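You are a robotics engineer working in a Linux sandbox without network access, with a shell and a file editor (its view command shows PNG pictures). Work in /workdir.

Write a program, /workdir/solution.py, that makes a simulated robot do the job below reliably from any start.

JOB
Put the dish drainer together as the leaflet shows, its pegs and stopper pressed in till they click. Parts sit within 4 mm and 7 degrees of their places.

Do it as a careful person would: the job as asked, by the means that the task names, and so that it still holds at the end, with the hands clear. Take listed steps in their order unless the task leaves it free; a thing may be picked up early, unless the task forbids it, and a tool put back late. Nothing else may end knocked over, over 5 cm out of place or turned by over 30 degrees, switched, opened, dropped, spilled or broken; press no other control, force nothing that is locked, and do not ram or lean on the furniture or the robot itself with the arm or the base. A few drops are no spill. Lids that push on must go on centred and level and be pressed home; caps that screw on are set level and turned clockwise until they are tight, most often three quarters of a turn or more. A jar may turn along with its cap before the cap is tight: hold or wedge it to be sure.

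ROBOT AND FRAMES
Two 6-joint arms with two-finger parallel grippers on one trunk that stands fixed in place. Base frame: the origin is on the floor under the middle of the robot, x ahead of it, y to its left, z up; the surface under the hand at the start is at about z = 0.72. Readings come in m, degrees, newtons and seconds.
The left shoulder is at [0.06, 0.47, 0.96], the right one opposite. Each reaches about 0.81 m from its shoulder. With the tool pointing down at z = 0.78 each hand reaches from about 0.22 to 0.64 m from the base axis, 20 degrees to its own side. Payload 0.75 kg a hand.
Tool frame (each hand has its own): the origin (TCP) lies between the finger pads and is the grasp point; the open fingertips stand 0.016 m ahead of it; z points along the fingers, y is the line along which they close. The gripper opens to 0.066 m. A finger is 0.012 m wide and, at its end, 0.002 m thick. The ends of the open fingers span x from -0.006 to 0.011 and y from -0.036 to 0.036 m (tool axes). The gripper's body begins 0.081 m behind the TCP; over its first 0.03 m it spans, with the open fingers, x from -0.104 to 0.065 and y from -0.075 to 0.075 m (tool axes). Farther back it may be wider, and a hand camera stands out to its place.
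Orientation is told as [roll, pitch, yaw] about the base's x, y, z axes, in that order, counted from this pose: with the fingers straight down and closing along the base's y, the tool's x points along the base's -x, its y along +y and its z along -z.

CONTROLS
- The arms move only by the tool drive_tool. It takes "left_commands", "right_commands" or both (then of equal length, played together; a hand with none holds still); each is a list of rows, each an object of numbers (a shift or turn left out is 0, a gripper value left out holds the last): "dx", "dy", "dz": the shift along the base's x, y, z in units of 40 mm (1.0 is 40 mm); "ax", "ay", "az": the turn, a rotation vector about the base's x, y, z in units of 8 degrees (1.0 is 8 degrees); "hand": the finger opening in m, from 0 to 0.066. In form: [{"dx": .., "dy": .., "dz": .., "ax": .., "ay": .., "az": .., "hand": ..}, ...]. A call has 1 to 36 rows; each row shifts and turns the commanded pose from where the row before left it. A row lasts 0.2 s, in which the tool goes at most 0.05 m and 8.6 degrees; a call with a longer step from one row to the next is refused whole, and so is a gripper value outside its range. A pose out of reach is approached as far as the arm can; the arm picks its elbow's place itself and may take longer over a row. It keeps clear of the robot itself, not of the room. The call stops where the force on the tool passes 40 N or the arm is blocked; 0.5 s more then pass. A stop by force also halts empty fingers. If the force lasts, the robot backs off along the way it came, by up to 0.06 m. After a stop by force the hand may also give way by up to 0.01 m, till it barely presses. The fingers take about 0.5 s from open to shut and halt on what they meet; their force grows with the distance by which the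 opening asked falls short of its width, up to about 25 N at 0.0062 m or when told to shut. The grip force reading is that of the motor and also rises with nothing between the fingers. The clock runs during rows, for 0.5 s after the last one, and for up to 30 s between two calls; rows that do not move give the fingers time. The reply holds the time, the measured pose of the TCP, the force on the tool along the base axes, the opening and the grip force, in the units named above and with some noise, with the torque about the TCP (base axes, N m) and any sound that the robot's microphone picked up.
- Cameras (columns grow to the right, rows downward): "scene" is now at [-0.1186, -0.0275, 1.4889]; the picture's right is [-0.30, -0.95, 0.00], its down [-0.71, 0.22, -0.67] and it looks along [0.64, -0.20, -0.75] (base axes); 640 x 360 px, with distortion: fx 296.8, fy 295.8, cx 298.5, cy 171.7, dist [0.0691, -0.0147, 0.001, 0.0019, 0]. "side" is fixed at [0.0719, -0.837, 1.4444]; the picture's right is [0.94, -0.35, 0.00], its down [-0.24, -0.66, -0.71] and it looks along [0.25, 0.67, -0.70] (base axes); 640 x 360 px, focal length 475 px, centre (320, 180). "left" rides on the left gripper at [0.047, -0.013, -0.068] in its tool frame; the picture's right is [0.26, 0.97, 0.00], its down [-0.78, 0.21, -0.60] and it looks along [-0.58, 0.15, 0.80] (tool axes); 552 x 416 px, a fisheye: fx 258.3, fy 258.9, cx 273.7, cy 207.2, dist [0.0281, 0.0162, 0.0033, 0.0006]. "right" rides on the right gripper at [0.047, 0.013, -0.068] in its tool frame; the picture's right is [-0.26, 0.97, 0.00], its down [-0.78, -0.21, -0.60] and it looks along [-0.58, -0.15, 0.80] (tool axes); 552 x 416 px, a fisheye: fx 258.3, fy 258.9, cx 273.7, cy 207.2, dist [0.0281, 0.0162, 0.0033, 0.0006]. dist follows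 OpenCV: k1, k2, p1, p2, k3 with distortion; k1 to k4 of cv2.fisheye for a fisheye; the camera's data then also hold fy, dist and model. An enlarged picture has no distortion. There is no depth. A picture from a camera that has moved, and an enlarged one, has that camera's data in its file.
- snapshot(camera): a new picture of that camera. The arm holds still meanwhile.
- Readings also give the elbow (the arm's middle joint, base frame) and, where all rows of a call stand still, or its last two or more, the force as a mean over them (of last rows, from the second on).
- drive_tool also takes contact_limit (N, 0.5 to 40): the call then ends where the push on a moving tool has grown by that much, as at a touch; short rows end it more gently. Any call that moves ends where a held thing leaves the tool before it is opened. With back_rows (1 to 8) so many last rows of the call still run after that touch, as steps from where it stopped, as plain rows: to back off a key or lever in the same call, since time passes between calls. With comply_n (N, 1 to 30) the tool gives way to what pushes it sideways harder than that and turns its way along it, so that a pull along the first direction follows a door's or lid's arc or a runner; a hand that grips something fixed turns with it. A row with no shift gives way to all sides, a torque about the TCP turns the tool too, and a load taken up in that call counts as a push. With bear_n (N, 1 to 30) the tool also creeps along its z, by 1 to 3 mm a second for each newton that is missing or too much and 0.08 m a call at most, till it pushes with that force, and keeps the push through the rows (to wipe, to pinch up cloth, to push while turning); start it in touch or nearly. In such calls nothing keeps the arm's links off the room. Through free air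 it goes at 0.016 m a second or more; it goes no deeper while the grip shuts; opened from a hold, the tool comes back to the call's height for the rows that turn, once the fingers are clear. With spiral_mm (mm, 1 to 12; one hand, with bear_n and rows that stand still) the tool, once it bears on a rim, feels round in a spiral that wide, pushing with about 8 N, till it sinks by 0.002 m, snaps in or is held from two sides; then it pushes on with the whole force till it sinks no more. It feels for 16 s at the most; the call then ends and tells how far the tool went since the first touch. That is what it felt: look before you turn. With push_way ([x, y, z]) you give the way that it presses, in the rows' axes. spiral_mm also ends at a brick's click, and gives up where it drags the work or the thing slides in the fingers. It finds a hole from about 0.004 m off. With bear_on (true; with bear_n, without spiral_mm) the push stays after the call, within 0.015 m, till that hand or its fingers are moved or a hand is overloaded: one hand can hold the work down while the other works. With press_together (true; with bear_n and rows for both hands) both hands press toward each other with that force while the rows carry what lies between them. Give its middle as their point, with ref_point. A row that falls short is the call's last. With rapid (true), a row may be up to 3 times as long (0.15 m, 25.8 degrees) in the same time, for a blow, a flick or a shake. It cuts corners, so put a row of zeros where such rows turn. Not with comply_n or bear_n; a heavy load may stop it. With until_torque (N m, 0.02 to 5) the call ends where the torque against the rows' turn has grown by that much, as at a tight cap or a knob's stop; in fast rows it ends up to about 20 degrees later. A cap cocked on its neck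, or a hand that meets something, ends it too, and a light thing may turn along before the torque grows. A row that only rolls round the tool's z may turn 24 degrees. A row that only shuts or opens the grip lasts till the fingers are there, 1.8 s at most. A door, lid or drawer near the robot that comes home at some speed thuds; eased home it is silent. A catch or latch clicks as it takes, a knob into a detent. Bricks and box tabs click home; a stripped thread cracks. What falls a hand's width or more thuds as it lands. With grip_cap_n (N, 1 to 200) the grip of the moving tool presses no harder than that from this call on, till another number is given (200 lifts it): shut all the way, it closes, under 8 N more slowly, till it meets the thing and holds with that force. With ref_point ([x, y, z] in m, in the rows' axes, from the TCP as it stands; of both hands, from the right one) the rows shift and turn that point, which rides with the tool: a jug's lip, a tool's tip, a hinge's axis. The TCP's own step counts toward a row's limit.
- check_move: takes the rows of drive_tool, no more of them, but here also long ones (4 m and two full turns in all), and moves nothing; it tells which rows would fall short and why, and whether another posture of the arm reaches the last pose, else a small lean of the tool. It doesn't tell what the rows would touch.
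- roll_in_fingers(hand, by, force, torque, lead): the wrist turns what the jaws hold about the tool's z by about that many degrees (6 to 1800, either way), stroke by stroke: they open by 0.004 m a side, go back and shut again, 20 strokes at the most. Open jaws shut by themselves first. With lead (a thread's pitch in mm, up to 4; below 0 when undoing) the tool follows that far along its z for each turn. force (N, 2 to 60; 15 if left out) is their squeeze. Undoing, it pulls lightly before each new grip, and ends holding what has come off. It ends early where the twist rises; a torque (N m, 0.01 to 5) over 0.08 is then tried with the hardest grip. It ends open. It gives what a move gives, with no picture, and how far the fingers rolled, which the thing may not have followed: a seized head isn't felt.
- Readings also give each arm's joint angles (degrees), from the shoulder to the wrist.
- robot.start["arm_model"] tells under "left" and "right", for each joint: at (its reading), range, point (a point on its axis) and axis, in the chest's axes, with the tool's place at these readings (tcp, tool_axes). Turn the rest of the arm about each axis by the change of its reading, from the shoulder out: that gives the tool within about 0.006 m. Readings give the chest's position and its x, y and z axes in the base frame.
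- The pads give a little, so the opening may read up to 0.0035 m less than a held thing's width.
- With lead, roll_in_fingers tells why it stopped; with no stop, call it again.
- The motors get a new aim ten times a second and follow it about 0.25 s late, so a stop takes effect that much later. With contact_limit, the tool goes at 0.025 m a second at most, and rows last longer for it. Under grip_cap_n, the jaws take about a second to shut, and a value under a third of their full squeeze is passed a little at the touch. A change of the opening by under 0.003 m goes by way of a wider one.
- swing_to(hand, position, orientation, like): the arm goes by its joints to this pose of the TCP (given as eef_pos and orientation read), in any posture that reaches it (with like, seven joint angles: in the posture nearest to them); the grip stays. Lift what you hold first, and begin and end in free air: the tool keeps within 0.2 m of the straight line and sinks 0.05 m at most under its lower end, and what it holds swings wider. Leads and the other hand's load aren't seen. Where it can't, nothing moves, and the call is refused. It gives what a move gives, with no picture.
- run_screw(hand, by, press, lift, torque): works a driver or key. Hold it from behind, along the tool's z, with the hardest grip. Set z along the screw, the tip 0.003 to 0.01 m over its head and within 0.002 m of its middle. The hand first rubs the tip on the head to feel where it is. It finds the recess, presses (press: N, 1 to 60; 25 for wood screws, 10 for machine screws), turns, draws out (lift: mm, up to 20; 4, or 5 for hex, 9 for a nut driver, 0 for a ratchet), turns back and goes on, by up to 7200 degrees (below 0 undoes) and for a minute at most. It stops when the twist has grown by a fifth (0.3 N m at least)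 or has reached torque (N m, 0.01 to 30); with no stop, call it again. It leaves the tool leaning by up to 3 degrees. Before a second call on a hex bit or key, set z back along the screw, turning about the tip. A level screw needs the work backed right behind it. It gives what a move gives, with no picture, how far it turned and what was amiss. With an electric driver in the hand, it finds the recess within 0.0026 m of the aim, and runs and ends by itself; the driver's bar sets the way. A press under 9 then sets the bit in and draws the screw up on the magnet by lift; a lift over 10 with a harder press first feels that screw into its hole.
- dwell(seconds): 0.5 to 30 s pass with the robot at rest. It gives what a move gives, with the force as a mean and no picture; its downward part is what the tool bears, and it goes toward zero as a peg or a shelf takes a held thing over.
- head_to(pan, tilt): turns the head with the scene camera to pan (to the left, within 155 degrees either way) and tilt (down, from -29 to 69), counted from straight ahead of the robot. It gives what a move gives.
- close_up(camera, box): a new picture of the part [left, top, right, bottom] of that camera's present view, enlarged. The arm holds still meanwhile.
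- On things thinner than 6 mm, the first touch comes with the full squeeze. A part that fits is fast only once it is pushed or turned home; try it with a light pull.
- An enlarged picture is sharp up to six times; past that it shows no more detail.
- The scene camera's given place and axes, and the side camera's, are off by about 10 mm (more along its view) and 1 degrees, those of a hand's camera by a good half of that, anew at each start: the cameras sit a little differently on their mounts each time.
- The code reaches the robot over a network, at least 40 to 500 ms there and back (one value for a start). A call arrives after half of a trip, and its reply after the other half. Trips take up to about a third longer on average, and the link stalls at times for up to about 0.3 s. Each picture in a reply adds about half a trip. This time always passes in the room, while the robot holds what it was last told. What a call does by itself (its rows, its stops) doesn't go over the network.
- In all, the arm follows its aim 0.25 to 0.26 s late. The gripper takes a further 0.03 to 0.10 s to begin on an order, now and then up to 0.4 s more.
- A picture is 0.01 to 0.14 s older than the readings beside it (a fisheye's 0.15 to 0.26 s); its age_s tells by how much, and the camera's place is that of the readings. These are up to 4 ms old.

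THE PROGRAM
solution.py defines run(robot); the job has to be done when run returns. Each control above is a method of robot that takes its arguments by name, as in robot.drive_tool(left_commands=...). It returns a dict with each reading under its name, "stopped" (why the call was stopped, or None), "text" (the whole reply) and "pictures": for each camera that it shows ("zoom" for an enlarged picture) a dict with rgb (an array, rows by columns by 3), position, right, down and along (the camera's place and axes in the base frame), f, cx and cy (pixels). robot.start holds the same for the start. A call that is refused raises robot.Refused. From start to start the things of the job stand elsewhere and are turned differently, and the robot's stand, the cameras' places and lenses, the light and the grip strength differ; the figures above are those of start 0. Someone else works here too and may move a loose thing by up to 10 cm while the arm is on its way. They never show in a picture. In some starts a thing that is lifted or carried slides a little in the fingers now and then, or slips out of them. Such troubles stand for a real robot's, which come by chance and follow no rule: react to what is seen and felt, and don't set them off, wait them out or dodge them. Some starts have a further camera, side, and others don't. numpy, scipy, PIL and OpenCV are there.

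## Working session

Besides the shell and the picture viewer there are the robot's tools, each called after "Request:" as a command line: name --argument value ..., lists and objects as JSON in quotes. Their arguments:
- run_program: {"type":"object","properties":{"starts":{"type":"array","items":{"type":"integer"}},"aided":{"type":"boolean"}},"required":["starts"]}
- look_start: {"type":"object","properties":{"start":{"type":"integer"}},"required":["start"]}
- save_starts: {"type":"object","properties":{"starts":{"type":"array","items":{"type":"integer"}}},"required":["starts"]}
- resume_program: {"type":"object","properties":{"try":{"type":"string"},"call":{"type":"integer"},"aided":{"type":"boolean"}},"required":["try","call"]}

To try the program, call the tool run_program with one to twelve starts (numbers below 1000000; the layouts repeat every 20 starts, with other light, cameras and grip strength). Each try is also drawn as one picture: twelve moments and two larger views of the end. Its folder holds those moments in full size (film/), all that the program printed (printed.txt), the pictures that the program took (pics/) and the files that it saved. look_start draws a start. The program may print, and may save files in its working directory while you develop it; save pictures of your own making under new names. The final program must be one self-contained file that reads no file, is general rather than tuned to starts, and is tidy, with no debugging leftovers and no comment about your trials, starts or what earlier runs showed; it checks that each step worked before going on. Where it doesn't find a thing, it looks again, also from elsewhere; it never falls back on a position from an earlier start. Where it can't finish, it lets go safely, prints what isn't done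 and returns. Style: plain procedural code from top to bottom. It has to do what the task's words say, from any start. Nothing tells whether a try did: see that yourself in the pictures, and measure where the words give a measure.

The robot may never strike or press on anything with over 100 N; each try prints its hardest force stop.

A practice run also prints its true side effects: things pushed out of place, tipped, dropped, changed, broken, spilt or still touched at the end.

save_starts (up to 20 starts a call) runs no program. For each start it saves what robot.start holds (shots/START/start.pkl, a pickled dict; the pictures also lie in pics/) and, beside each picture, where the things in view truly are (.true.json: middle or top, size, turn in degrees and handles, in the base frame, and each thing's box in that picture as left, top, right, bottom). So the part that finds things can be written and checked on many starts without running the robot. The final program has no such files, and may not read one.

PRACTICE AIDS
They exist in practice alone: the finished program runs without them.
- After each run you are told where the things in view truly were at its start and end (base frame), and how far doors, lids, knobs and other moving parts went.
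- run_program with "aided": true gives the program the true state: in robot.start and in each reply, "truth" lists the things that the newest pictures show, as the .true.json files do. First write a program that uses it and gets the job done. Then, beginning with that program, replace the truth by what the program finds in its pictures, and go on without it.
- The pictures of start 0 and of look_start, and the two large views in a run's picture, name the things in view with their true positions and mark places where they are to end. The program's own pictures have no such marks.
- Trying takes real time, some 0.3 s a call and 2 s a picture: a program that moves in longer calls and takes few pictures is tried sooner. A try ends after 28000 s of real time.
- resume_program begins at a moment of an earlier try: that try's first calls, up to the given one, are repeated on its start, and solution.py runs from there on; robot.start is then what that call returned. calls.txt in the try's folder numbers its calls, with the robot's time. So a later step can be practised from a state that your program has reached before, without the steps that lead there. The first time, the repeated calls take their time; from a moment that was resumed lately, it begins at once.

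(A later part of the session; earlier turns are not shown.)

```bash
cd /workdir && cat src/f_belief.py src/j_act.py
```

```text
# ---------------------------------------------------------------- what the program believes
# The poses of the robot, its cameras and the parts, and the errors of the arms' readings, are
# the unknowns of one Kalman filter that every picture corrects.

VALUES, SLOTS, PARTS, FIXTURES = {}, {}, {}, []
DRIFT = np.array([.25, .25, .3, .5, .5, .5]) * DEG


def pose_spread(shift, turn, lever=(0, 0, 0)):
    """The root of a pose's covariance, where it turns about a point at lever from its origin."""
    root = spread(np.broadcast_to(shift, 3) * MM, np.broadcast_to(turn, 3) * DEG)
    root[:3] += np.cross(lever, root[3:].T).T
    return root


def doubt(name, root):
    STATE['cov'][SLOTS[name], SLOTS[name]] += root @ root.T


def believe(name, value, root):
    """Sets an unknown afresh."""
    if name not in SLOTS:
        cov = STATE.get('cov', np.zeros((0, 0)))
        SLOTS[name] = slice(len(cov), len(cov) + len(root))
        STATE['cov'] = np.pad(cov, (0, len(root)))
    VALUES[name] = value
    STATE['cov'][SLOTS[name]] = STATE['cov'][:, SLOTS[name]] = 0
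    doubt(name, root)


def corrected(x):
    values = dict(VALUES)
    for name, slot in SLOTS.items():
        if x[slot].any():
            values[name] = nudged(values[name], x[slot]) if values[name].ndim == 2 else values[name] + x[slot]
    return values


def doubt_hand(hand):
    """Sets the beliefs about an arm and its camera to what is known of them at the start."""
    errors = np.array([1.2, 1, 1.2, 3, 2.5, 2.5, 0, .08, .15, 1.5, 1.5, 0]) * DEG
    believe(hand + ' camera', ARMS[hand]['mount'], pose_spread(5.5, .6))
    believe(hand + ' tool', np.eye(4), pose_spread(3, 1.2))
    believe(hand + ' joints', np.zeros(12), spread(errors))
    believe(hand + ' drift', np.zeros(6), spread(DRIFT))


def start_beliefs(start):
    take_readings(start)
    believe('robot', np.eye(4), pose_spread(0, 0))
    believe('tray', np.eye(4), pose_spread(0, 0))
    believe('scene camera', np.eye(4), pose_spread(12, 1.2))
    for hand in HANDS:
        mount = inv(chain(hand, ARMS[hand]['q'])[0]) @ camera_pose(start['pictures'][hand])
        ARMS[hand].update(mount=mount, offsets=np.zeros((6, 8)), looked=ARMS[hand]['q'], holds=None, grip=None,
                          unsure=False, failed=[], calibrated=False)
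        doubt_hand(hand)


def joint_errors(hand, q, values):
    joints = values[hand + ' joints']
    return joints[:6] + joints[6:] * loads(hand, q) + values[hand + ' drift']


def arm_poses(hand, q=None, values=VALUES):
    """Where the tool and the forearm truly are when the joints read q."""
    q = ARMS[hand]['q'] if q is None else q
    tool, forearm = chain(hand, q + joint_errors(hand, q, values))[:2]
    return values['robot'] @ tool @ values[hand + ' tool'], values['robot'] @ forearm


def tool_pose(hand, q=None):
    return arm_poses(hand, q)[0]


def joints_for(hand, T):
    """The readings at which the tool truly is at T; of many poses at once, less exactly."""
    true = solve_joints(hand, inv(VALUES['robot']) @ T @ inv(VALUES[hand + ' tool']))
    if true.ndim > 1:
        return true - joint_errors(hand, ARMS[hand]['q'], VALUES)
    return true - joint_errors(hand, true - joint_errors(hand, true, VALUES), VALUES)


def holder_of(name):
    return next((hand for hand in HANDS if ARMS[hand]['holds'] == name), None)


def place(name, values=VALUES):
    """A part's pose in the world. Its unknown is its pose in the hand that holds it, or on the tray once seated."""
    hand = holder_of(name)
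    if hand:
        return arm_poses(hand, values=values)[0] @ values[name]
    return values['tray'] @ values[name] if PARTS[name]['seat'] else values[name]


def ground_gap(points, far=.03):
    """How far the nearest of these points is from the table, the board and the tray's floor."""
    return min(clearance(GROUND, points, far).min(), clearance(TRAY_FLOOR, apply(inv(VALUES['tray']), points), far).min())


def hand_bodies(hand, tool, opening):
    bodies = {f'{hand} finger {side}': (FINGERS[side], tool @ pose(EY * side * opening / 2)) for side in (1, -1)}
    return {**bodies, hand + ' palm': (PALMS[hand], tool)}


def world(values=VALUES):
    """The pose of each camera, and the shape and pose of each body."""
    cameras = dict(scene=values['robot'] @ STATE['head'] @ values['scene camera'])
    bodies = dict(board=(BOARD, np.eye(4)), platform=(PLATFORM, values['robot']))
    bodies.update({f'fixture {i}': fixture for i, fixture in enumerate(FIXTURES)})
    bodies.update({name: (SHAPES[part['kind']], place(name, values)) for name, part in PARTS.items() if part['known']})
    for hand in HANDS:
        tool, forearm = arm_poses(hand, values=values)
        cameras[hand] = tool @ values[hand + ' camera']
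        bodies.update(hand_bodies(hand, tool, ARMS[hand]['opening']))
        bodies[hand + ' forearm'] = FOREARM, forearm
    return cameras, bodies


def let_time_pass():
    """The readings' errors change as the joints move, and no picture is quite exact."""
    for hand in HANDS:
        arm, slot = ARMS[hand], SLOTS[hand + ' drift']
        moved = abs(arm['q'] - arm['looked'])
        kept = np.exp(-(moved + .25 * moved.max()) / (20 * DEG))
        VALUES[hand + ' drift'] = VALUES[hand + ' drift'] * kept
        STATE['cov'][slot] *= kept[:, None]
        STATE['cov'][:, slot] *= kept
        doubt(hand + ' drift', spread(np.hypot(DRIFT * np.sqrt(1 - kept ** 2), .01 * DEG)))
        doubt(hand + ' camera', pose_spread(.03, .02))
        arm['looked'] = arm['q']
    doubt('scene camera', pose_spread(.03, .003))


def note_creep(hand, pic):
    """A camera's place tells whether its arm has crept since the last reading, once their steady offset is learnt."""
    arm = ARMS[hand]
    read, told = chain(hand, arm['q'])[0], camera_pose(pic) @ inv(arm['mount'])
    frames = np.c_[np.eye(3), read[:3, :3]]
    arm['offsets'] += frames.T @ np.c_[frames, difference(told, read).reshape(2, 3).T]
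    steady = frames @ np.linalg.solve(arm['offsets'][:, :6] + .04 * np.eye(6), arm['offsets'][:, 6:])
    arm['q'] = solve_joints(hand, nudged(told, -steady.T.ravel()))


def take_picture(camera, points=None):
    """A picture of a camera, enlarged round the given points of the world."""
    full = STATE['robot'].start['pictures'][camera]
    size = np.array(full['rgb'].shape[1::-1])
    low, high = np.zeros(2), size
    if points is not None:
        uv = np.clip(project(full, apply(inv(world()[0][camera]), points)), 0, size)
        half = np.clip(np.ptp(uv, axis=0) / 2 + 5, size / 12, size / 2)
        middle = np.clip((uv.min(0) + uv.max(0)) / 2, half, size - half)
        low, high = middle - half, middle + half
    if camera != 'scene' and ((high - low) / size).max() > .7:
        pic = STATE['robot'].snapshot(camera=camera)['pictures'][camera]
    else:
        frame = [int(v) for v in (*low, *high)]
        pic = STATE['robot'].close_up(camera=camera, box=frame)['pictures']['zoom']
    if camera != 'scene':
        note_creep(camera, pic)
    return dict(pic, camera=camera)


def setting(pics, names):
    """The scene as a function of the unknowns, and the root of that share of their covariance which shows in it."""
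    def scene(x):
        cameras, bodies = world(corrected(x))
        return ([cameras[pic['camera']] for pic in pics],
                [bodies[name] for name in names] + [body for name, body in bodies.items() if name not in names])

    def poses(x):
        cameras, bodies = scene(x)
        return [inv(camera) @ T for camera in cameras for _, T in bodies[:len(names)]]

    cov = STATE['cov']
    now = poses(np.zeros(len(cov)))
    H = np.zeros((6 * len(now), len(cov)))
    hands = {pic['camera'] for pic in pics} | {holder_of(name) for name in names}
    for name, slot in SLOTS.items():
        if name in ('robot', 'tray', *names) or name.split()[0] in hands:
            for i in range(slot.start, slot.stop):
                moved = poses(1e-5 * (np.arange(len(cov)) == i))
                H[:, i] = np.concatenate([difference(a, b) for a, b in zip(moved, now)]) / 1e-5
    H *= np.tile([1, 1, 1, .1, .1, .1], len(now))[:, None]
    variances, axes = np.linalg.eigh(H @ cov @ H.T)
    keep = variances > (.02 * MM) ** 2
    return scene, cov @ H.T @ axes[:, keep] / np.sqrt(variances[keep])


def allowance(names):
    """The tray is white on white, and fewer of its edges show as the parts cast shadows on it."""
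    return np.array([.2 if name == 'tray' and any(part['seat'] for part in PARTS.values()) else 0 for name in names])


def match(pics, names):
    """Fits the named bodies to the pictures: close by, by a search and, unless that goes well, one after the other."""
    scene, root = setting(pics, names)
    wanted = list(range(len(names)))

    def one_by_one():
        x, narrowed = np.zeros(len(root)), root
        for k in wanted:
            for i, pic in enumerate(pics):
                def single(dx):
                    cameras, bodies = scene(x + dx)
                    return cameras[i:i + 1], bodies
                step = fit([pic], single, narrowed, [k])
                if step['share'][0] > .5 and step['good'][0] > 25:
                    x, narrowed = x + step['x'], step['root']
        return x

    def goes_well(result):
        return all(t['good'].mean() > .62 - allowance(names)[t['thing']] * 1.6 or len(t['good']) < 40
                   for t in result['terms']) and result['odd'] < 4 and (result['share'] + allowance(names)).min() > .55

    best = max((fit(pics, scene, root, wanted, rough) for rough in (False, True)), key=worth)
    if not goes_well(best) and len(pics) * len(names) > 1:
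        best = max(best, fit(pics, scene, root, wanted, False, one_by_one()), key=worth)
    return dict(slid_along(pics, scene, root, wanted, best), before=root)


def accept(result):
    VALUES.update(corrected(result['x']))
    cov = STATE['cov'] - result['before'] @ result['before'].T + result['root'] @ result['root'].T
    STATE['cov'] = (cov + cov.T) / 2


def absorb(pics, names):
    """Corrects the beliefs by the pictures, unless a body in plain view isn't where it should be.

    Gives for each name whether the body was 'seen', 'hidden' or 'amiss'."""
    let_time_pass()
    verdict = dict.fromkeys(names, 'hidden')
    while names:
        result = match(pics, names)
        merit = (result['share'] + allowance(names)) * np.minimum(1, result['good'] / 20)
        worst = merit.argmin()
        if merit[worst] >= .5:
            accept(result)
            return {**verdict, **dict.fromkeys(names, 'seen')}
        if result['seen'][worst] > (120 if names[worst] == 'tray' else 45):
            return {**verdict, names[worst]: 'amiss'}
        names = [name for name in names if name != names[worst]]
    return verdict


# ---------------------------------------------------------------- handling the parts

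DOUBTS = (2.5, 5), (6, 10), (12, 18)
COMFORTABLE_REACH, PULL = .56, 43 * MM
# How much of each joint's miss is made up for when a short move is repeated.
LASTING_SHARES = np.array([.15, .6, .15, .4, .25, .3])


def holes_off(pic, name):
    """A rail looks much the same a hole or two farther along; tells by how many holes its belief is off."""
    cameras, bodies = world()
    body, T = bodies.pop(name)

    def merit(k):
        U = T @ pose(EY * k * PITCH)
        result = fit([pic], lambda x: ([cameras[pic['camera']]], [(body, nudged(U, x)), *bodies.values()]),
                     part_spread('rail', U, 1, .7), [0], False)
        return 2 * result['good'][0] - result['seen'][0] + 15 * (k == 0)

    return max(range(-3, 4), key=merit)


def settle(name):
    """Corrects the beliefs by the knowledge that a loose part neither sinks into the ground nor floats."""
    body, T, height = SHAPES[kind_of(name)], place(name), SLOTS[name].start + 2
    gap = ground_gap(apply(T, body['cloud']))
    gap = gap if gap < 0 else max(0, gap_between([(body, T)], obstacles(*HANDS, name)))
    if MM < abs(gap) < 12 * MM and len(with_holder(kind_of(name), T)) == 1:
        row = STATE['cov'][height].copy()
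        gain = row / (row[height] + (1.5 * MM) ** 2)
        VALUES.update(corrected(-gain * gap))
        STATE['cov'] -= np.outer(gain, row)


def see(name, cameras, helpers=(), points=None):
    """Looks at a part and at others that help to judge its place, with ever more doubt about any that is amiss.

    Tells whether the part is where it should be, or at least hidden."""
    pics = [take_picture(camera, corners(name, 25 * MM) if points is None else points) for camera in cameras]
    names = [*helpers, name]
    doubts = {n: list(DOUBTS if n in (name, 'tray') else DOUBTS[:1]) for n in names}
    while True:
        amiss = next((n for n, verdict in absorb(pics, names).items() if verdict == 'amiss'), None)
        if amiss is None:
            break
        if doubts[amiss]:
            doubt_part(amiss, *doubts[amiss].pop(0))
            if PARTS[amiss]['seat']:
                doubt_part('tray', *DOUBTS[0])
        elif amiss == name:
            return False
        elif names == [amiss, name] and holder_of(name):
            forget('tray')
            raise Trouble('the tray is not where it was')
        else:
            names.remove(amiss)
    if name in loose_parts(*KIT):
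        settle(name)
    k = kind_of(name) == 'rail' and 'scene' in cameras and holes_off(pics[cameras.index('scene')], name)
    if k:
        VALUES[name] = VALUES[name] @ pose(EY * k * PITCH)
        doubt_part(name, *DOUBTS[0])
    return not k or absorb(pics, names)[name] != 'amiss'


def see_loose(name, cameras, helpers=()):
    if not see(name, cameras, helpers):
        if not holder_of(name):
            refute(name)
        raise Trouble(f'the {name} is not where it was')


def is_holding(hand):
    arm = ARMS[hand]
    return arm['opening'] > .8 * MM and -5 * MM < arm['opening'] - arm['grip']['width'] < 3.5 * MM


def see_held(hand, cameras, helpers=(), points=None, slip=(.2, .5)):
    name = ARMS[hand]['holds']
    doubt_part(name, *slip)
    if not is_holding(hand) or not see(name, cameras, helpers, points):
        ARMS[hand]['unsure'] = True
        raise Trouble(f'the {name} has slipped in the {hand} hand')


def set_fingers(hand, opening):
    rows = [dict(hand=min(float(opening), WIDE)), dict(dz=0), dict(dz=0)]
    take_readings(STATE['robot'].drive_tool(**{hand + '_commands': rows}))


def peck(hand, start, goal, back, step, trim=np.zeros(6)):
    """Draws back along a direction, and goes from start to goal so that every joint takes up its play on the way.

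    The trim is added to the joints' aims on that last stretch. Gives by how much each joint has missed the goal."""
    path = straight_line(hand, start, goal, step)
    change = path[-1] - joints_for(hand, start)
    slack = np.where(change > 0, 1, -1) * np.maximum(.35 * DEG - abs(change), 0)
    first = joints_for(hand, start) - slack
    clear = joints_for(hand, shifted(tool_pose(hand), back * max(0, (start - tool_pose(hand))[:3, 3] @ back)))
    path = path - np.outer(np.clip(1 - np.arange(1, len(path) + 1) / (.5 * len(path)), 0, 1), slack)
    way_back = [(ARMS[hand]['q'] + clear) / 2, clear, first, first]
    follow(hand, np.vstack([way_back, path]), trims=np.outer([0] * len(way_back) + [1] * len(path), trim))
    return ARMS[hand]['q'] - path[-1]


def pick_up(hand, name, grip, spin):
    """Takes a part from where it stands, or from the other hand."""
    arm, giver = ARMS[hand], holder_of(name)

    def target():
        return place(name) @ spin @ grip['taking']

    if not giver:
        make_way(hand, [target(), backed(target(), BACK)])
    arm['failed'].append(joints_for(hand, target()))
    arm['grip'] = grip
    travel(hand, backed(target(), BACK), grip['opening'])
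    see_loose(name, [hand, giver or 'scene'], [] if giver else neighbours(name))
    if np.linalg.norm(difference(backed(target(), BACK), tool_pose(hand)) * [1, 1, 1, .1, .1, .1]) > 30 * MM:
        raise Trouble(f'the {name} has been moved')
    if hand_gap(hand, backed(target(), grip['bear']), grip['opening'], obstacles(hand, name)) < -2 * MM:
        raise Trouble(f'there is no room to take the {name} this way')
    glide(hand, backed(target(), 22 * MM))
    see_loose(name, [hand])
    bias = target()[:3, 2] * grip['bear']
    for tolerance in (2, 2.4, 2.8, 4):
        aim = shifted(target(), bias)
        peck(hand, backed(aim, 20 * MM), aim, -aim[:3, 2], 4 * MM)
        bias += .6 * np.clip((target() - tool_pose(hand))[:3, 3], -4 * MM, 4 * MM)
        see_loose(name, [hand])
        miss = difference(inv(target()) @ tool_pose(hand), np.eye(4))
        if abs(miss[:3]).max() < tolerance * MM and np.linalg.norm(miss[3:]) < 1.3 * tolerance * DEG:
            break
    else:
        raise Trouble(f'the {hand} hand does not get to the {name}')
    in_hand, rise = inv(tool_pose(hand)) @ place(name) @ spin, lift_height(name)
    set_fingers(hand, 0)
    if not is_holding(hand):
        doubt_part(name, *DOUBTS[1])
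        raise Trouble(f'the {hand} hand has missed the {name}')
    if giver:
        set_fingers(giver, ARMS[giver]['grip']['opening'])
        ARMS[giver]['holds'] = None
    arm.update(holds=name, unsure=False)
    pads, square = apply(in_hand, grip['point']), turn_between(in_hand[:3, :3] @ grip['across'], EY)
    believe(name, pose(pads * [1, 0, 1], square) @ pose(-pads) @ in_hand, np.zeros((6, 6)))
    doubt_part(name, 1, 2.5)
    if giver:
        glide(giver, backed(tool_pose(giver), BACK), 6 * MM)
    else:
        glide(hand, raised(tool_pose(hand), rise), 4 * MM)
    see_held(hand, [hand])
    arm['failed'].pop()
    STATE['snapped'] = False


def let_go(hand):
    arm = ARMS[hand]
    name, T = arm['holds'], place(arm['holds'])
    set_fingers(hand, arm['grip']['opening'])
    arm['holds'] = None
    believe(name, T, part_spread(kind_of(name), T, 1.2, 2))


def put_down(hand, T):
    """Sets the held part down at a free place."""
    name = ARMS[hand]['holds']
    make_way(hand, [T @ inv(VALUES[name]), raised(T, .08) @ inv(VALUES[name])])
    travel(hand, raised(T, 25 * MM) @ inv(VALUES[name]))
    doubt_part(name, .7, 1.5)
    see(name, [hand, 'scene'])
    glide(hand, raised(T, -2 * MM) @ inv(VALUES[name]), 2.5 * MM)
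    let_go(hand)
    glide(hand, backed(tool_pose(hand), BACK), 6 * MM)
    doubt_part(name, *DOUBTS[0])
    see_loose(name, [hand, 'scene'])


def held_grip(hand):
    return dict(ARMS[hand]['grip'], holding=inv(VALUES[ARMS[hand]['holds']]), cost=0)


def set_aside(hand):
    """Puts the held part down wherever that is easy."""
    name = ARMS[hand]['holds']
    spare = spare_station(hand, [held_grip(hand)], name)
    cost, k = best_pose(spare, 0)
    if cost == np.inf:
        raise Trouble(f'there is no room to put the {name} down')
    put_down(hand, spare['poses'][k])


def hand_over(giver, relay):
    name, taker = ARMS[giver]['holds'], OTHER[giver]
    tool = relay['pose'] @ inv(VALUES[name])
    make_way(giver, [tool])
    travel(giver, tool)
    see_held(giver, [giver, 'scene'], slip=(.7, 1.5))
    pick_up(taker, name, relay['grip'], relay['spin'])


def misfit(name, seat):
    """How far each foot of a part is from where it would be in the seat."""
    kind, T = seat[0], place(name)
    return apply(T, FEET[kind]) - apply(nearest_alike(kind, seat_pose(seat), T), FEET[kind])


def sits_well(name, seat):
    return (np.linalg.norm(misfit(name, seat), axis=1).max() < 3.2 * MM
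            and angle(place(name)[:3, 2], seat_pose(seat)[:3, 2]) < 5.5 * DEG)


def tool_over(name, seat, height):
    """The pose of the tool that has the held part this high over its place in the seat."""
    return raised(nearest_alike(seat[0], seat_pose(seat), place(name)), height) @ inv(VALUES[name])


def push(hand, goal, force):
    """Goes to a pose nearby, and bears straight down with about this force if it is held up."""
    start, q = ARMS[hand]['q'], joints_for(hand, goal)
    step = q - start - jacobian(hand, q)[2] * force / STIFFNESS
    way = np.sign(step) * (abs(step) > .1 * DEG)
    rows = 4 + int(np.linalg.norm(difference(goal, tool_pose(hand))[:3]) / (2.5 * MM))
    send(hand, [start + step * min(1, k / rows) + lead(hand, q, way) for k in range(1, rows + 3)])


def press_home(hand, name, seat):
    """Takes a part that has found its way in down to the bottom, pressing harder only where it sticks."""
    clicks, force, step = seat[0] in ROUND, 1.0, 4 * MM
    height = misfit(name, seat)[:, 2].mean()
    while not STATE['snapped'] and force < (4 if height > DEPTHS[seat[0]] - 3.5 * MM else 16 if clicks else 7):
        push(hand, tool_over(name, seat, max(height - step, -1.5 * MM)), force)
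        sunk = height - misfit(name, seat)[:, 2].mean()
        height -= sunk
        if height < 1.5 * MM and force > 2 and not clicks:
            break
        if sunk < 1.5 * MM or height < 1.5 * MM:
            force += 2
        step = np.clip(2 * sunk, 2.5 * MM, 5 * MM if clicks else 16 * MM)
    relax(hand)
    doubt_part('tray', .3, .5)


def draw_tray_nearer(hand, name, seat):
    """Slides a tray that stands too far off along the board, by the rail that has just gone in."""
    start = tool_pose(hand)
    push(hand, shifted(tool_over(name, seat, 0), -EX * (PULL + VALUES['tray'][0, 3])), 5)
    relax(hand)
    VALUES['tray'] = shifted(VALUES['tray'], (tool_pose(hand) - start)[:3, 3] * [1, 1, 0])
    doubt_part('tray', 4, 6)


def landmarks(seat):
    """What a seat is judged by: the parts that bear it, or else the tray and the far rail."""
    return bearers(seat) if seat[0] == 'hoop' else ['tray', *(bearers(seat) or filter(None, [part_in(('rail', 1))]))]


def steady_slant(hand, point):
    """The way up from a held point along which the arm gives most; coming down along it, the point lands best."""
    q, to_world = ARMS[hand]['q'], VALUES['robot']
    _, _, points, axes = chain(hand, q)
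    motions = np.cross(axes, apply(inv(to_world), point) - points) @ to_world[:3, :3].T
    give = motions[:, 2] / STIFFNESS @ motions
    return np.r_[np.clip(.55 * give[:2] / give[2], -.45, .45), 1]


def insert(hand, name, seat, goal):
    """Brings the held part to its seat, pecks till it finds its way in under the cameras' eyes, and presses it home."""
    kind, arm, depth = seat[0], ARMS[hand], DEPTHS[seat[0]]
    hover = raised(goal, depth + HOVER) @ inv(VALUES[name])

    def round_feet(size):
        return np.vstack([box(p, size) for p in apply(raised(seat_pose(seat), depth + 4 * MM), FEET[kind])])

    def have_a_look(*slip):
        see_held(hand, cameras, landmarks(seat), np.vstack([corners(name, 8 * MM), round_feet((.06, .06, .03))]), slip)
        if hand_gap(hand, tool_over(name, seat, 0), arm['grip']['width'], obstacles(*HANDS, name)) < -2.5 * MM:
            raise Trouble(f'there is no room to seat the {name} as it is held')

    def come_down(height, offset):
        touch = shifted(tool_over(name, seat, depth), offset)
        return peck(hand, shifted(touch, slant * 12 * MM), shifted(touch, slant * height), EZ, 2 * MM, trim)

    def goes_in():
        for _ in range(2):
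            off = misfit(name, seat)
            if not STATE['snapped'] and (off[:, 2].mean() > depth - MM or abs(off[:, :2]).max() > 2.8 * MM):
                return False
            press_home(hand, name, seat)
            if STATE['snapped']:
                return True
            have_a_look(1, 2)
            if kind not in ROUND and misfit(name, seat)[:, 2].max() < 2 * MM:
                return True
        return misfit(name, seat)[:, 2].max() < .45 * depth

    cameras = [hand, 'scene'] + [OTHER[hand]] * watch(OTHER[hand], round_feet((.02, .02, .004)), hover)
    arm['failed'].append(joints_for(hand, hover))
    travel(hand, hover)
    have_a_look(.7, 1.5)
    slant, trim, probe, landings = steady_slant(hand, place(name)[:3, 3]), np.zeros(6), np.zeros(3), []
    for attempt in range(10):
        if kind == 'hoop' or attempt % 2 == 0:
            trim = np.clip(trim - LASTING_SHARES * come_down(4 * MM, np.zeros(3)), -DEG, DEG)
            have_a_look(*((.4, 2) if attempt else (.2, .5)))
        come_down(-5 * MM, probe)
        landings.append(misfit(name, seat).mean(0) - probe)
        if goes_in():
            break
        probe = np.clip(RNG.normal(-.7 * np.mean(landings[-4:], 0), .4 * MM), -2 * MM, 2 * MM) * [1, 1, 0]
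    else:
        raise Trouble(f'the {name} does not find its way in')
    for _ in range(3 if seat == ('rail', 0) and -VALUES['robot'][0, 3] > COMFORTABLE_REACH else 0):
        if VALUES['tray'][0, 3] > 6 * MM - PULL:
            draw_tray_nearer(hand, name, seat)
            have_a_look(1, 1.5)
            press_home(hand, name, seat)
    leave_in_seat(hand, name, seat, cameras)
    arm['failed'].pop()


def note_seated(name, seat, T):
    PARTS[name]['seat'], STATE['searches'] = seat, 0
    believe(name, inv(VALUES['tray']) @ T, part_spread(seat[0], T, .4, .6))


def leave_in_seat(hand, name, seat, cameras):
    """Lets go of a part, and notes it as seated if it has clicked or is seen to sit well."""
    let_go(hand)
    if seat[0] in ROUND and STATE['snapped']:
        note_seated(name, seat, seat_pose(seat))
    elif seat[0] not in ROUND:
        may_drop = max(0, misfit(name, seat)[:, 2].mean())
        VALUES[name] = raised(VALUES[name], -may_drop / 2)
        doubt(name, pose_spread(EZ * may_drop / 2 / MM, 0))
    glide(hand, backed(tool_pose(hand), BACK), 6 * MM)
    if not PARTS[name]['seat']:
        see_loose(name, cameras, landmarks(seat))
        if not sits_well(name, seat) or seat[0] in ROUND and misfit(name, seat)[0, 2] > .8 * MM:
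            raise Trouble(f'the {name} does not sit well')
        note_seated(name, seat, place(name))
```

```bash
cd /workdir && cat src/e_arm.py src/z_dev.py lk.py t6.py
```

```text
# ---------------------------------------------------------------- the arms

HANDS = 'left', 'right'
OTHER = dict(left='right', right='left')
SIDE = dict(left=1, right=-1)
UPPER_ARM, KINK, FOREARM_LENGTH, HAND_LENGTH = np.hypot(.0595, .3), np.arctan2(.0595, .3), .3, .1998
LOWEST = np.array([-120, -70, 25, -140, 12, -168]) * DEG
HIGHEST = np.array([120, 68.5, 162, 140, 118, 168]) * DEG
STIFFNESS = np.array([43, 265, 227, 10, 37, 10.])
DOWN = np.diag([-1., 1, -1])
WIDE = 66 * MM
ROW_UNITS, ROW_GRAIN = np.repeat([40 * MM, 8 * DEG], 3), np.repeat([.1 * MM, .01 * DEG], 3)

STATE = {}
ARMS = {hand: {} for hand in HANDS}


def about(axis, a):
    """Rotation matrices about the x (0), y (1) or z (2) axis."""
    R = np.zeros((*np.shape(a), 3, 3))
    i, j = (axis + 1) % 3, (axis + 2) % 3
    R[..., axis, axis] = 1
    R[..., i, i] = R[..., j, j] = np.cos(a)
    R[..., j, i] = np.sin(a)
    R[..., i, j] = -np.sin(a)
    return R


def shoulder(hand):
    return np.array([.06, .47 * SIDE[hand], .96])


def chain(hand, q):
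    """In the robot's frame: the tool's pose, the forearm's pose, and a point and the axis of each joint."""
    waist = about(2, q[0])
    upper = waist @ about(1, q[1])
    fore = upper @ about(1, q[2]) @ about(2, q[3])
    tool = fore @ about(1, q[4]) @ about(2, q[5])
    root = shoulder(hand)
    elbow = root + upper @ [.0595, 0, .3]
    wrist = elbow + fore[:, 2] * FOREARM_LENGTH
    return (pose(wrist + tool[:, 2] * HAND_LENGTH, tool), pose(elbow, fore),
            np.array([root, root, elbow, wrist, wrist, wrist]),
            np.array([EZ, waist[:, 1], waist[:, 1], fore[:, 2], fore[:, 1], tool[:, 2]]))


def jacobian(hand, q):
    T, _, points, axes = chain(hand, q)
    return np.vstack([np.cross(axes, T[:3, 3] - points).T, axes.T])


def solve_joints(hand, T):
    """Joint angles for poses in the robot's frame; out of reach, the elbow comes out straight."""
    w = T[..., :3, 3] - T[..., :3, 2] * HAND_LENGTH - shoulder(hand)
    c = ((w ** 2).sum(-1) - UPPER_ARM ** 2 - FOREARM_LENGTH ** 2) / (2 * UPPER_ARM * FOREARM_LENGTH)
    bend = np.arccos(np.clip(c, -1, 1))
    waist = np.arctan2(w[..., 1], w[..., 0])
    upper = (np.arctan2(np.hypot(w[..., 0], w[..., 1]), w[..., 2])
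             - np.arctan2(FOREARM_LENGTH * np.sin(bend), UPPER_ARM + FOREARM_LENGTH * np.cos(bend)))
    M = about(1, -upper - bend) @ about(2, -waist) @ T[..., :3, :3]
    return np.stack([waist, upper - KINK, bend + KINK, np.arctan2(M[..., 1, 2], M[..., 0, 2]),
                     np.arccos(np.clip(M[..., 2, 2], -1, 1)), np.arctan2(M[..., 2, 1], -M[..., 2, 0])], -1)


def loads(hand, q):
    """The torque of the arm's own weight at each joint."""
    T, _, points, axes = chain(hand, q)
    masses = (points[2], 1.0, 2), (points[3], 1.0, 3), (T[:3, 3], .3, 6)
    torque = np.zeros(6)
    for point, mass, n in masses:
        lever = point - points[:n]
        torque[:n] += 9.81 * mass * (axes[:n, 1] * lever[:, 0] - axes[:n, 0] * lever[:, 1])
    return torque


def lead(hand, q, way):
    """How far each joint's aim must lie from q, for it to rest there (way 0) or to move up to it (1, -1)."""
    load = loads(hand, q)
    friction = np.array([.13, .53, .31, .14, .21, .18]) + np.array([0, .075, 0, .28, 0, 0]) * abs(load)
    return (friction * way - np.array([0, .173, .098, .75, .47, 0]) * load) * DEG


def read_pose(reply, hand):
    roll, pitch, yaw = np.radians(reply[hand + '_orientation'])
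    return pose(reply[hand + '_eef_pos'], about(2, yaw) @ about(1, pitch) @ about(0, roll) @ DOWN)


def take_readings(reply):
    """Notes each arm's joint angles, made finer by the reading of its pose, its opening, and any click."""
    for hand in HANDS:
        q = np.radians(np.delete(reply[hand + '_joint angles'], 2))
        q[[0, 3, 5]] *= -SIDE[hand]
        weight = np.r_[[1 / (.1 * MM)] * 3, [1 / (.1 * DEG)] * 3]
        A = np.vstack([jacobian(hand, q) * weight[:, None], np.eye(6) / (.05 * DEG)])
        miss = difference(read_pose(reply, hand), chain(hand, q)[0])
        q += np.linalg.lstsq(A, np.r_[miss * weight, np.zeros(6)], rcond=None)[0]
        ARMS[hand].update(q=q, opening=reply[hand + '_gripper_width'])
    STATE['snapped'] = STATE.get('snapped') or 'snap' in str(reply.get('heard'))
    return reply


def swing(hand, q):
    """Goes through free air by the robot's own means, after which the commanded pose is known."""
    aim = chain(hand, q + lead(hand, q, 0))[0]
    R = aim[:3, :3] @ DOWN
    angles = np.degrees([np.arctan2(R[2, 1], R[2, 2]), -np.arcsin(R[2, 0]), np.arctan2(R[1, 0], R[0, 0])])
    like = np.degrees(np.insert(q * np.where([1, 0, 0, 1, 0, 1], -SIDE[hand], 1), 2, 0))
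    take_readings(STATE['robot'].swing_to(hand=hand, position=aim[:3, 3].tolist(), orientation=angles.tolist(),
                                          like=like.tolist()))
    ARMS[hand]['aim'] = aim


def send(hand, aims, opening=None):
    """Commands these joint angles, a row each. The fingers narrow at the start, or widen at the end.

    The rows are rounded as the robot would round them, so that the commanded pose stays known."""
    arm, rows, poses = ARMS[hand], [], [ARMS[hand]['aim']]
    for q in aims:
        aim = chain(hand, q)[0]
        step = difference(aim, poses[-1])
        for to_go in range(int(max(np.linalg.norm(step[:3]) / .048, np.linalg.norm(step[3:]) / (8.3 * DEG))) + 1, 0, -1):
            step = np.round(difference(aim, poses[-1]) / to_go / ROW_GRAIN) * ROW_GRAIN
            rows.append(dict(zip(('dx', 'dy', 'dz', 'ax', 'ay', 'az'), (step / ROW_UNITS).tolist())))
            poses.append(nudged(poses[-1], step))
    if opening is not None:
        rows[0 if opening < arm['opening'] else max(0, len(rows) - 5)]['hand'] = float(opening)
    for i in range(0, len(rows), 36):
        reply = take_readings(STATE['robot'].drive_tool(**{hand + '_commands': rows[i:i + 36]}))
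        arm['aim'] = poses[min(i + 36, len(rows))]
        if reply['stopped']:
            arm['aim'] = chain(hand, arm['q'] + lead(hand, arm['q'], 0))[0]
            raise Trouble(f"the {hand} arm was stopped: {reply['stopped']}")


def follow(hand, path, opening=None, trims=0):
    """Drives the joints along a path, making up for sag and friction, and leaves them at ease."""
    steps = np.diff(np.vstack([ARMS[hand]['q'], path]), axis=0)
    ways = np.sign(steps) * (abs(steps).sum(0) > .05 * DEG)
    aims = list(path + trims + [lead(hand, q, way) for q, way in zip(path, ways)])
    send(hand, aims + aims[-1:] * 3 + [path[-1] + lead(hand, path[-1], 0)], opening)


def relax(hand):
    """Takes the strain out of an arm, where it stands."""
    send(hand, [ARMS[hand]['q'] + lead(hand, ARMS[hand]['q'], 0)] * 2)


def joint_line(hand, a, b, pace=1.0):
    """Rows of joint angles from a to b that start and end gently."""
    tools = [chain(hand, a + (b - a) * t)[0] for t in np.linspace(0, 1, 7)]
    steps = np.array([difference(u, v) for u, v in zip(tools, tools[1:])])
    rows = max(np.linalg.norm(steps[:, :3], axis=1).max() * 6 / .03,
               np.linalg.norm(steps[:, 3:], axis=1).max() * 6 / (6.5 * DEG), abs(b - a).max() / (7 * DEG))
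    speed = np.ones(int(rows / pace) + 3)
    speed[[0, -1]], speed[[1, -2]] = .25, .65
    return a + (b - a) * (np.cumsum(speed) / speed.sum())[:, None]


# ---- development hooks
import pickle, time, os, sys, zlib
np.set_printoptions(precision=2, suppress=True, linewidth=220)
DEV = dict(n=0, pics=0, calls=0, log=[], t0=time.process_time(), clock=0)
class Spy:
    def __init__(s, r): s.r = r; s.start = r.start; s.Refused = r.Refused
    def __getattr__(s, n):
        def f(**kw):
            if DEV['clock'] > DEV.get('cap', 1700): raise RuntimeError('time cap')
            r = getattr(s.r, n)(**kw); DEV['calls'] += 1
            if 'clock' in r: DEV['clock'] = r['clock']
            if 'truth' in r: DEV['truth'] = list({(t['name'], tuple(np.round(t['centre'], 2))): t for t in (DEV.get('truth', []) if n == 'close_up' else []) + r['truth']}.values())
            if any('out of reach' in k for k in r): say('REACH', [v for k, v in r.items() if 'out of reach' in k])
            if r.get('heard') or r.get('stopped'): say(n, 'HEARD', r.get('heard'), 'STOPPED', r.get('stopped'))
            for p in r.get('pictures', {}).values(): DEV['pics'] += 1; p['no'] = DEV['pics']
            DEV['log'].append((n, kw, {k: v for k, v in r.items() if k != 'pictures'}))
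            return r
        return f
def say(*a): print(f"[{DEV['calls']} {DEV['clock']:.0f}s]", *a, flush=True)
def devstate():
    return dict(V=dict(VALUES), S=dict(SLOTS), P=PARTS, F=[(([k for k in HOLDERS if HOLDERS[k] is s] or ['leaflet'])[0], T) for s, T in FIXTURES], A=ARMS,
                ST={k: v for k, v in STATE.items() if k not in ('robot', 'survey', 'first survey')})
def devload(d):
    for a, b in ((VALUES, d['V']), (SLOTS, d['S']), (PARTS, d['P']), (ARMS, d['A'])): a.clear(); a.update(b)
    STATE.update({'searches': 0, **d['ST']}); FIXTURES[:] = [(HOLDERS.get(k, LEAFLET), T) for k, T in d['F']]
def meta(p): return {k: v for k, v in p.items() if k not in ('rgb', 'smooth') and not isinstance(k, tuple)}
def keep_look(n, pics, names):
    if DEV.get('save', True):
        os.makedirs('looks', exist_ok=True)
        jp = [cv2.imencode('.jpg', np.ascontiguousarray(p['rgb'][:, :, ::-1]), [1, 96, cv2.IMWRITE_JPEG_SAMPLING_FACTOR, cv2.IMWRITE_JPEG_SAMPLING_FACTOR_444])[1] for p in pics]
        open(f"looks/{n}.pkl", 'wb').write(zlib.compress(pickle.dumps(dict(devstate(), pics=[meta(p) for p in pics], jp=jp, names=names, truth=DEV.get('truth'))), 1))
_survey_picture = survey_picture
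def survey_picture():
    p = _survey_picture(); DEV['s'] = DEV.get('s', 0) + 1; keep_look(f"s{DEV['s']}", [p], []); say('survey', DEV['s']); return p
_absorb, _match, _follow = absorb, match, follow
def match(pics, names):
    r = _match(pics, names); DEV['res'].append((names, r)); return r
def absorb(pics, names, *a, **k):
    DEV['n'] += 1; DEV['res'] = []; t0 = time.process_time()
    if pics[0]['rgb'].shape[1] < 900: keep_look(DEV['n'], pics, names)
    before = {h: tool_pose(h) for h in HANDS}
    out = _absorb(pics, names, *a, **k)
    n, r = DEV['res'][0]
    s = ' '.join(f"{pics[t['view']]['camera'][0]}:{n[t['thing']].replace(' ','')}={t['good'].sum()}/{len(t['good'])}" for t in r['terms'])
    d = ' '.join(f"{h[0]}{np.linalg.norm(x[:3]) / MM:.1f}mm/{np.linalg.norm(x[3:]) / DEG:.2f}" for h in HANDS for x in [difference(tool_pose(h), before[h])] if any(p['camera'] == h for p in pics))
    say(f"L{DEV['n']}", s, f"odd {r['odd']:.1f}", d, ' '.join(f'{k}:{v.upper()}' for k, v in out.items() if v != 'seen'), f'{time.process_time() - t0:.1f}s')
    DEV['log'].append(('look', DEV['n'], {h: (ARMS[h]['q'], joint_errors(h, ARMS[h]['q'], VALUES), tool_pose(h)) for h in HANDS}))
    DEV['res'] = []
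    return out
def follow(hand, path, *a, **k):
    q0 = ARMS[hand]['q']; out = _follow(hand, path, *a, **k)
    DEV['log'].append(('follow', hand, (q0, np.array(path), ARMS[hand]['q'], np.zeros((2, 6)))))
    return out
def wrap(fn, before=None, after=None):
    f = globals()[fn]
    def g(*a, **k):
        if before: say(*before(*a, **k))
        out = f(*a, **k)
        if after and after(out, *a, **k): say(*after(out, *a, **k))
        return out
    globals()[fn] = g
def fitline():
    h = next((h for h in HANDS if ARMS[h]['holds']), None); seat = DEV.get('seat')
    if not h or not seat: return ''
    n = ARMS[h]['holds']; m = misfit(n, seat) / MM
    return f"{m.round(1).ravel()} tilt {(place(n)[:2, 2] / DEG).round(1)}" if abs(m[:, :2]).max() < 30 else ''
def last_force(h): return next(r for n, _, r in DEV['log'][::-1] if n == 'drive_tool')[h + '_contact_force']
def _adv(seat): DEV['seat'] = seat; return '=====', seat
wrap('advance', _adv)
wrap('choose_pickup', None, lambda o, seat: ('PICK', o[0], o[1], 'cost %.1f' % STATE.get('cost', -1), o[2]['point'] / MM, 'z', (place(o[1]) @ o[3] @ o[2]['taking'])[:3, 2], 'at', place(o[1])[:3, 3] / MM, 'axis', place(o[1])[:3, 2]))
wrap('set_fingers', None, lambda o, h, w: ('fingers', h, round(w / MM), '->', round(ARMS[h]['opening'] / MM, 1)))
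wrap('peck', None, lambda o, h, st, goal, *a, **k: ('PECK' if ARMS[h]['holds'] and (st - goal)[2, 3] > 12 * MM else 'peck', fitline() or (inv(goal) @ tool_pose(h))[:3, 3] / MM))
_swing = swing
def swing(h, q):
    before = chain(h, ARMS[h]['q'])[0]; _swing(h, q); d = difference(chain(h, ARMS[h]['q'])[0], before) / np.repeat([MM, DEG], 3)
    if abs(d).max() > 2: say('SWING moved', h, d)
wrap('steady_slant', None, lambda o, *a: ('slant', o))
wrap('push', None, lambda o, h, goal, f: ('push', f, fitline(), last_force(h)))
wrap('see_held', None, lambda o, *a, **k: ('held', fitline()))
wrap('hand_over', lambda h, r: ('HANDOVER', h, round(r['cost'], 1), r['grip']['point'] / MM))
wrap('put_down', lambda h, T: ('PUTDOWN', h, T[:3, 3] / MM, T[:3, 2]))
wrap('insert', lambda h, n, seat, G: ('INSERT', h, n, 'z', (G @ inv(VALUES[n]))[:3, 2], 'q', (joints_for(h, G @ inv(VALUES[n])) / DEG).round(0)))
wrap('survey', None, lambda o: ('surveyed; missing', [n for n, p in PARTS.items() if not p['known']]))
wrap('look_closer', lambda s: ('LOOKCLOSER', s))
wrap('set_aside', lambda h: ('SETASIDE', h))
wrap('draw_tray_nearer', lambda h, *a: ('DRAW', h, VALUES['tray'][:2, 3] / MM))
wrap('leave_in_seat', None, lambda o, h, n, seat, c: ('SEATED', n, (misfit(n, seat) / MM).round(1).ravel(), 'tilt', (place(n)[:2, 2] / DEG).round(1), 'tray', (VALUES['tray'][:2, 3] / MM).round(1), round(rotvec(VALUES['tray'][:3, :3])[2] / DEG, 1)))
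wrap('find_path', None, lambda o, *a: ('path', len(o)) if len(o) > 4 else ())
wrap('recover', lambda: ('RECOVER',))
wrap('check_assembly', lambda: ('CHECK',))
def assemble():
    bad = 0
    for seat in SEATS:
        if not all(bearers(seat)): continue
        if not persist(4, fill, seat):
            print('GAVE UP', seat); bad += 1
            for hand in HANDS: persist(2, clear_hand, hand)
            if bad > 1 or any(ARMS[h]['holds'] for h in HANDS): return False
    return persist(2, check_assembly) and all(part_in(seat) for seat in SEATS)
_say = say; LINES = []
def say(*a):
    LINES.append(f"[{DEV['calls']} {DEV['clock']:.0f}s] " + ' '.join(str(x) for x in a)); DEV['out'].write(LINES[-1] + '\n'); DEV['out'].flush()
DEV['out'] = sys.stdout
_print = print
def print(*a, **k):
    if DEV['out'] is not sys.stdout: say('PRINT', *a)
    _print(*([f"[{DEV['calls']} {DEV['clock']:.0f}s]"] if DEV['out'] is not sys.stdout else []), *a, **k)
_run = run
def run(robot):
    DEV['out'] = open('out.txt', 'w')
    try: _run(Spy(robot))
    except Exception:
        import traceback; print(traceback.format_exc()[-900:])
    finally:
        open('log.pkl', 'wb').write(zlib.compress(pickle.dumps([(n, a, {k: v for k, v in b.items() if k != 'text'} if isinstance(b, dict) else b) for n, a, b in DEV['log']]))); print('cpu', round(time.process_time() - DEV['t0']))
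# python lk.py RUN n1 n2 ... : redo logged looks and draw them
from dev import *
import zlib
def run(r): pass
use(*[f[4] for f in sorted(glob.glob('src/[a-y]_*.py'))],'z')
DEV['save']=False
def load(runname,n):
    d=pickle.loads(zlib.decompress(open(sorted(glob.glob(f'/workdir/runs/{runname}*'),key=len)[0]+f'/looks/{n}.pkl','rb').read()));devload(d)
    return [dict(p,rgb=cv2.imdecode(j,1)[:,:,::-1].copy()) for p,j in zip(d['pics'],d['jp'])],d['names']
def redo(runname,n,W=640):
    pics,names=load(runname,n);DEV['n']=n-1;keep=[]
    global _match
    m0=_match
    def m(p,nm): r=m0(p,nm);keep.append(r);return r
    _match=m;absorb(pics,names);_match=m0
    ims=[]
    for p in pics:
        s=min(W/p['rgb'].shape[1],W*.75/p['rgb'].shape[0]) if p['rgb'].shape[1]<900 else 1
        im=draw(p,keep[0]['terms'],s);cv2.putText(im,f"{n} {p['camera']}",(3,14),0,.5,(0,255,255),1);ims.append(im)
    return ims
if __name__=='__main__':
    ims=[i for n in sys.argv[2:] for i in redo(sys.argv[1],int(n))]
    show(ims,min(3,len(ims)))
import builtins;P=builtins.print
from lk import *
for d in sorted(glob.glob('runs/0*')):
    for f in sorted(glob.glob(d+'/looks/s*.pkl')):
        if f.endswith('s1.pkl'): continue
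        try: D=pickle.loads(zlib.decompress(open(f,'rb').read()))
        except Exception as e: continue
        miss=[n for n,p in D['P'].items() if not p['known']]
        odd=[(t['name'].split()[-1],(np.array(t['centre'])*1000).round().tolist(),t['yaw'],t['tilt']) for t in D.get('truth') or [] if t['tilt']>10 and t['name'].split()[-1] in('hoop','peg','divider','cup','rail')]
        P(d[5:],os.path.basename(f)[:-4],miss,odd[:4])
```

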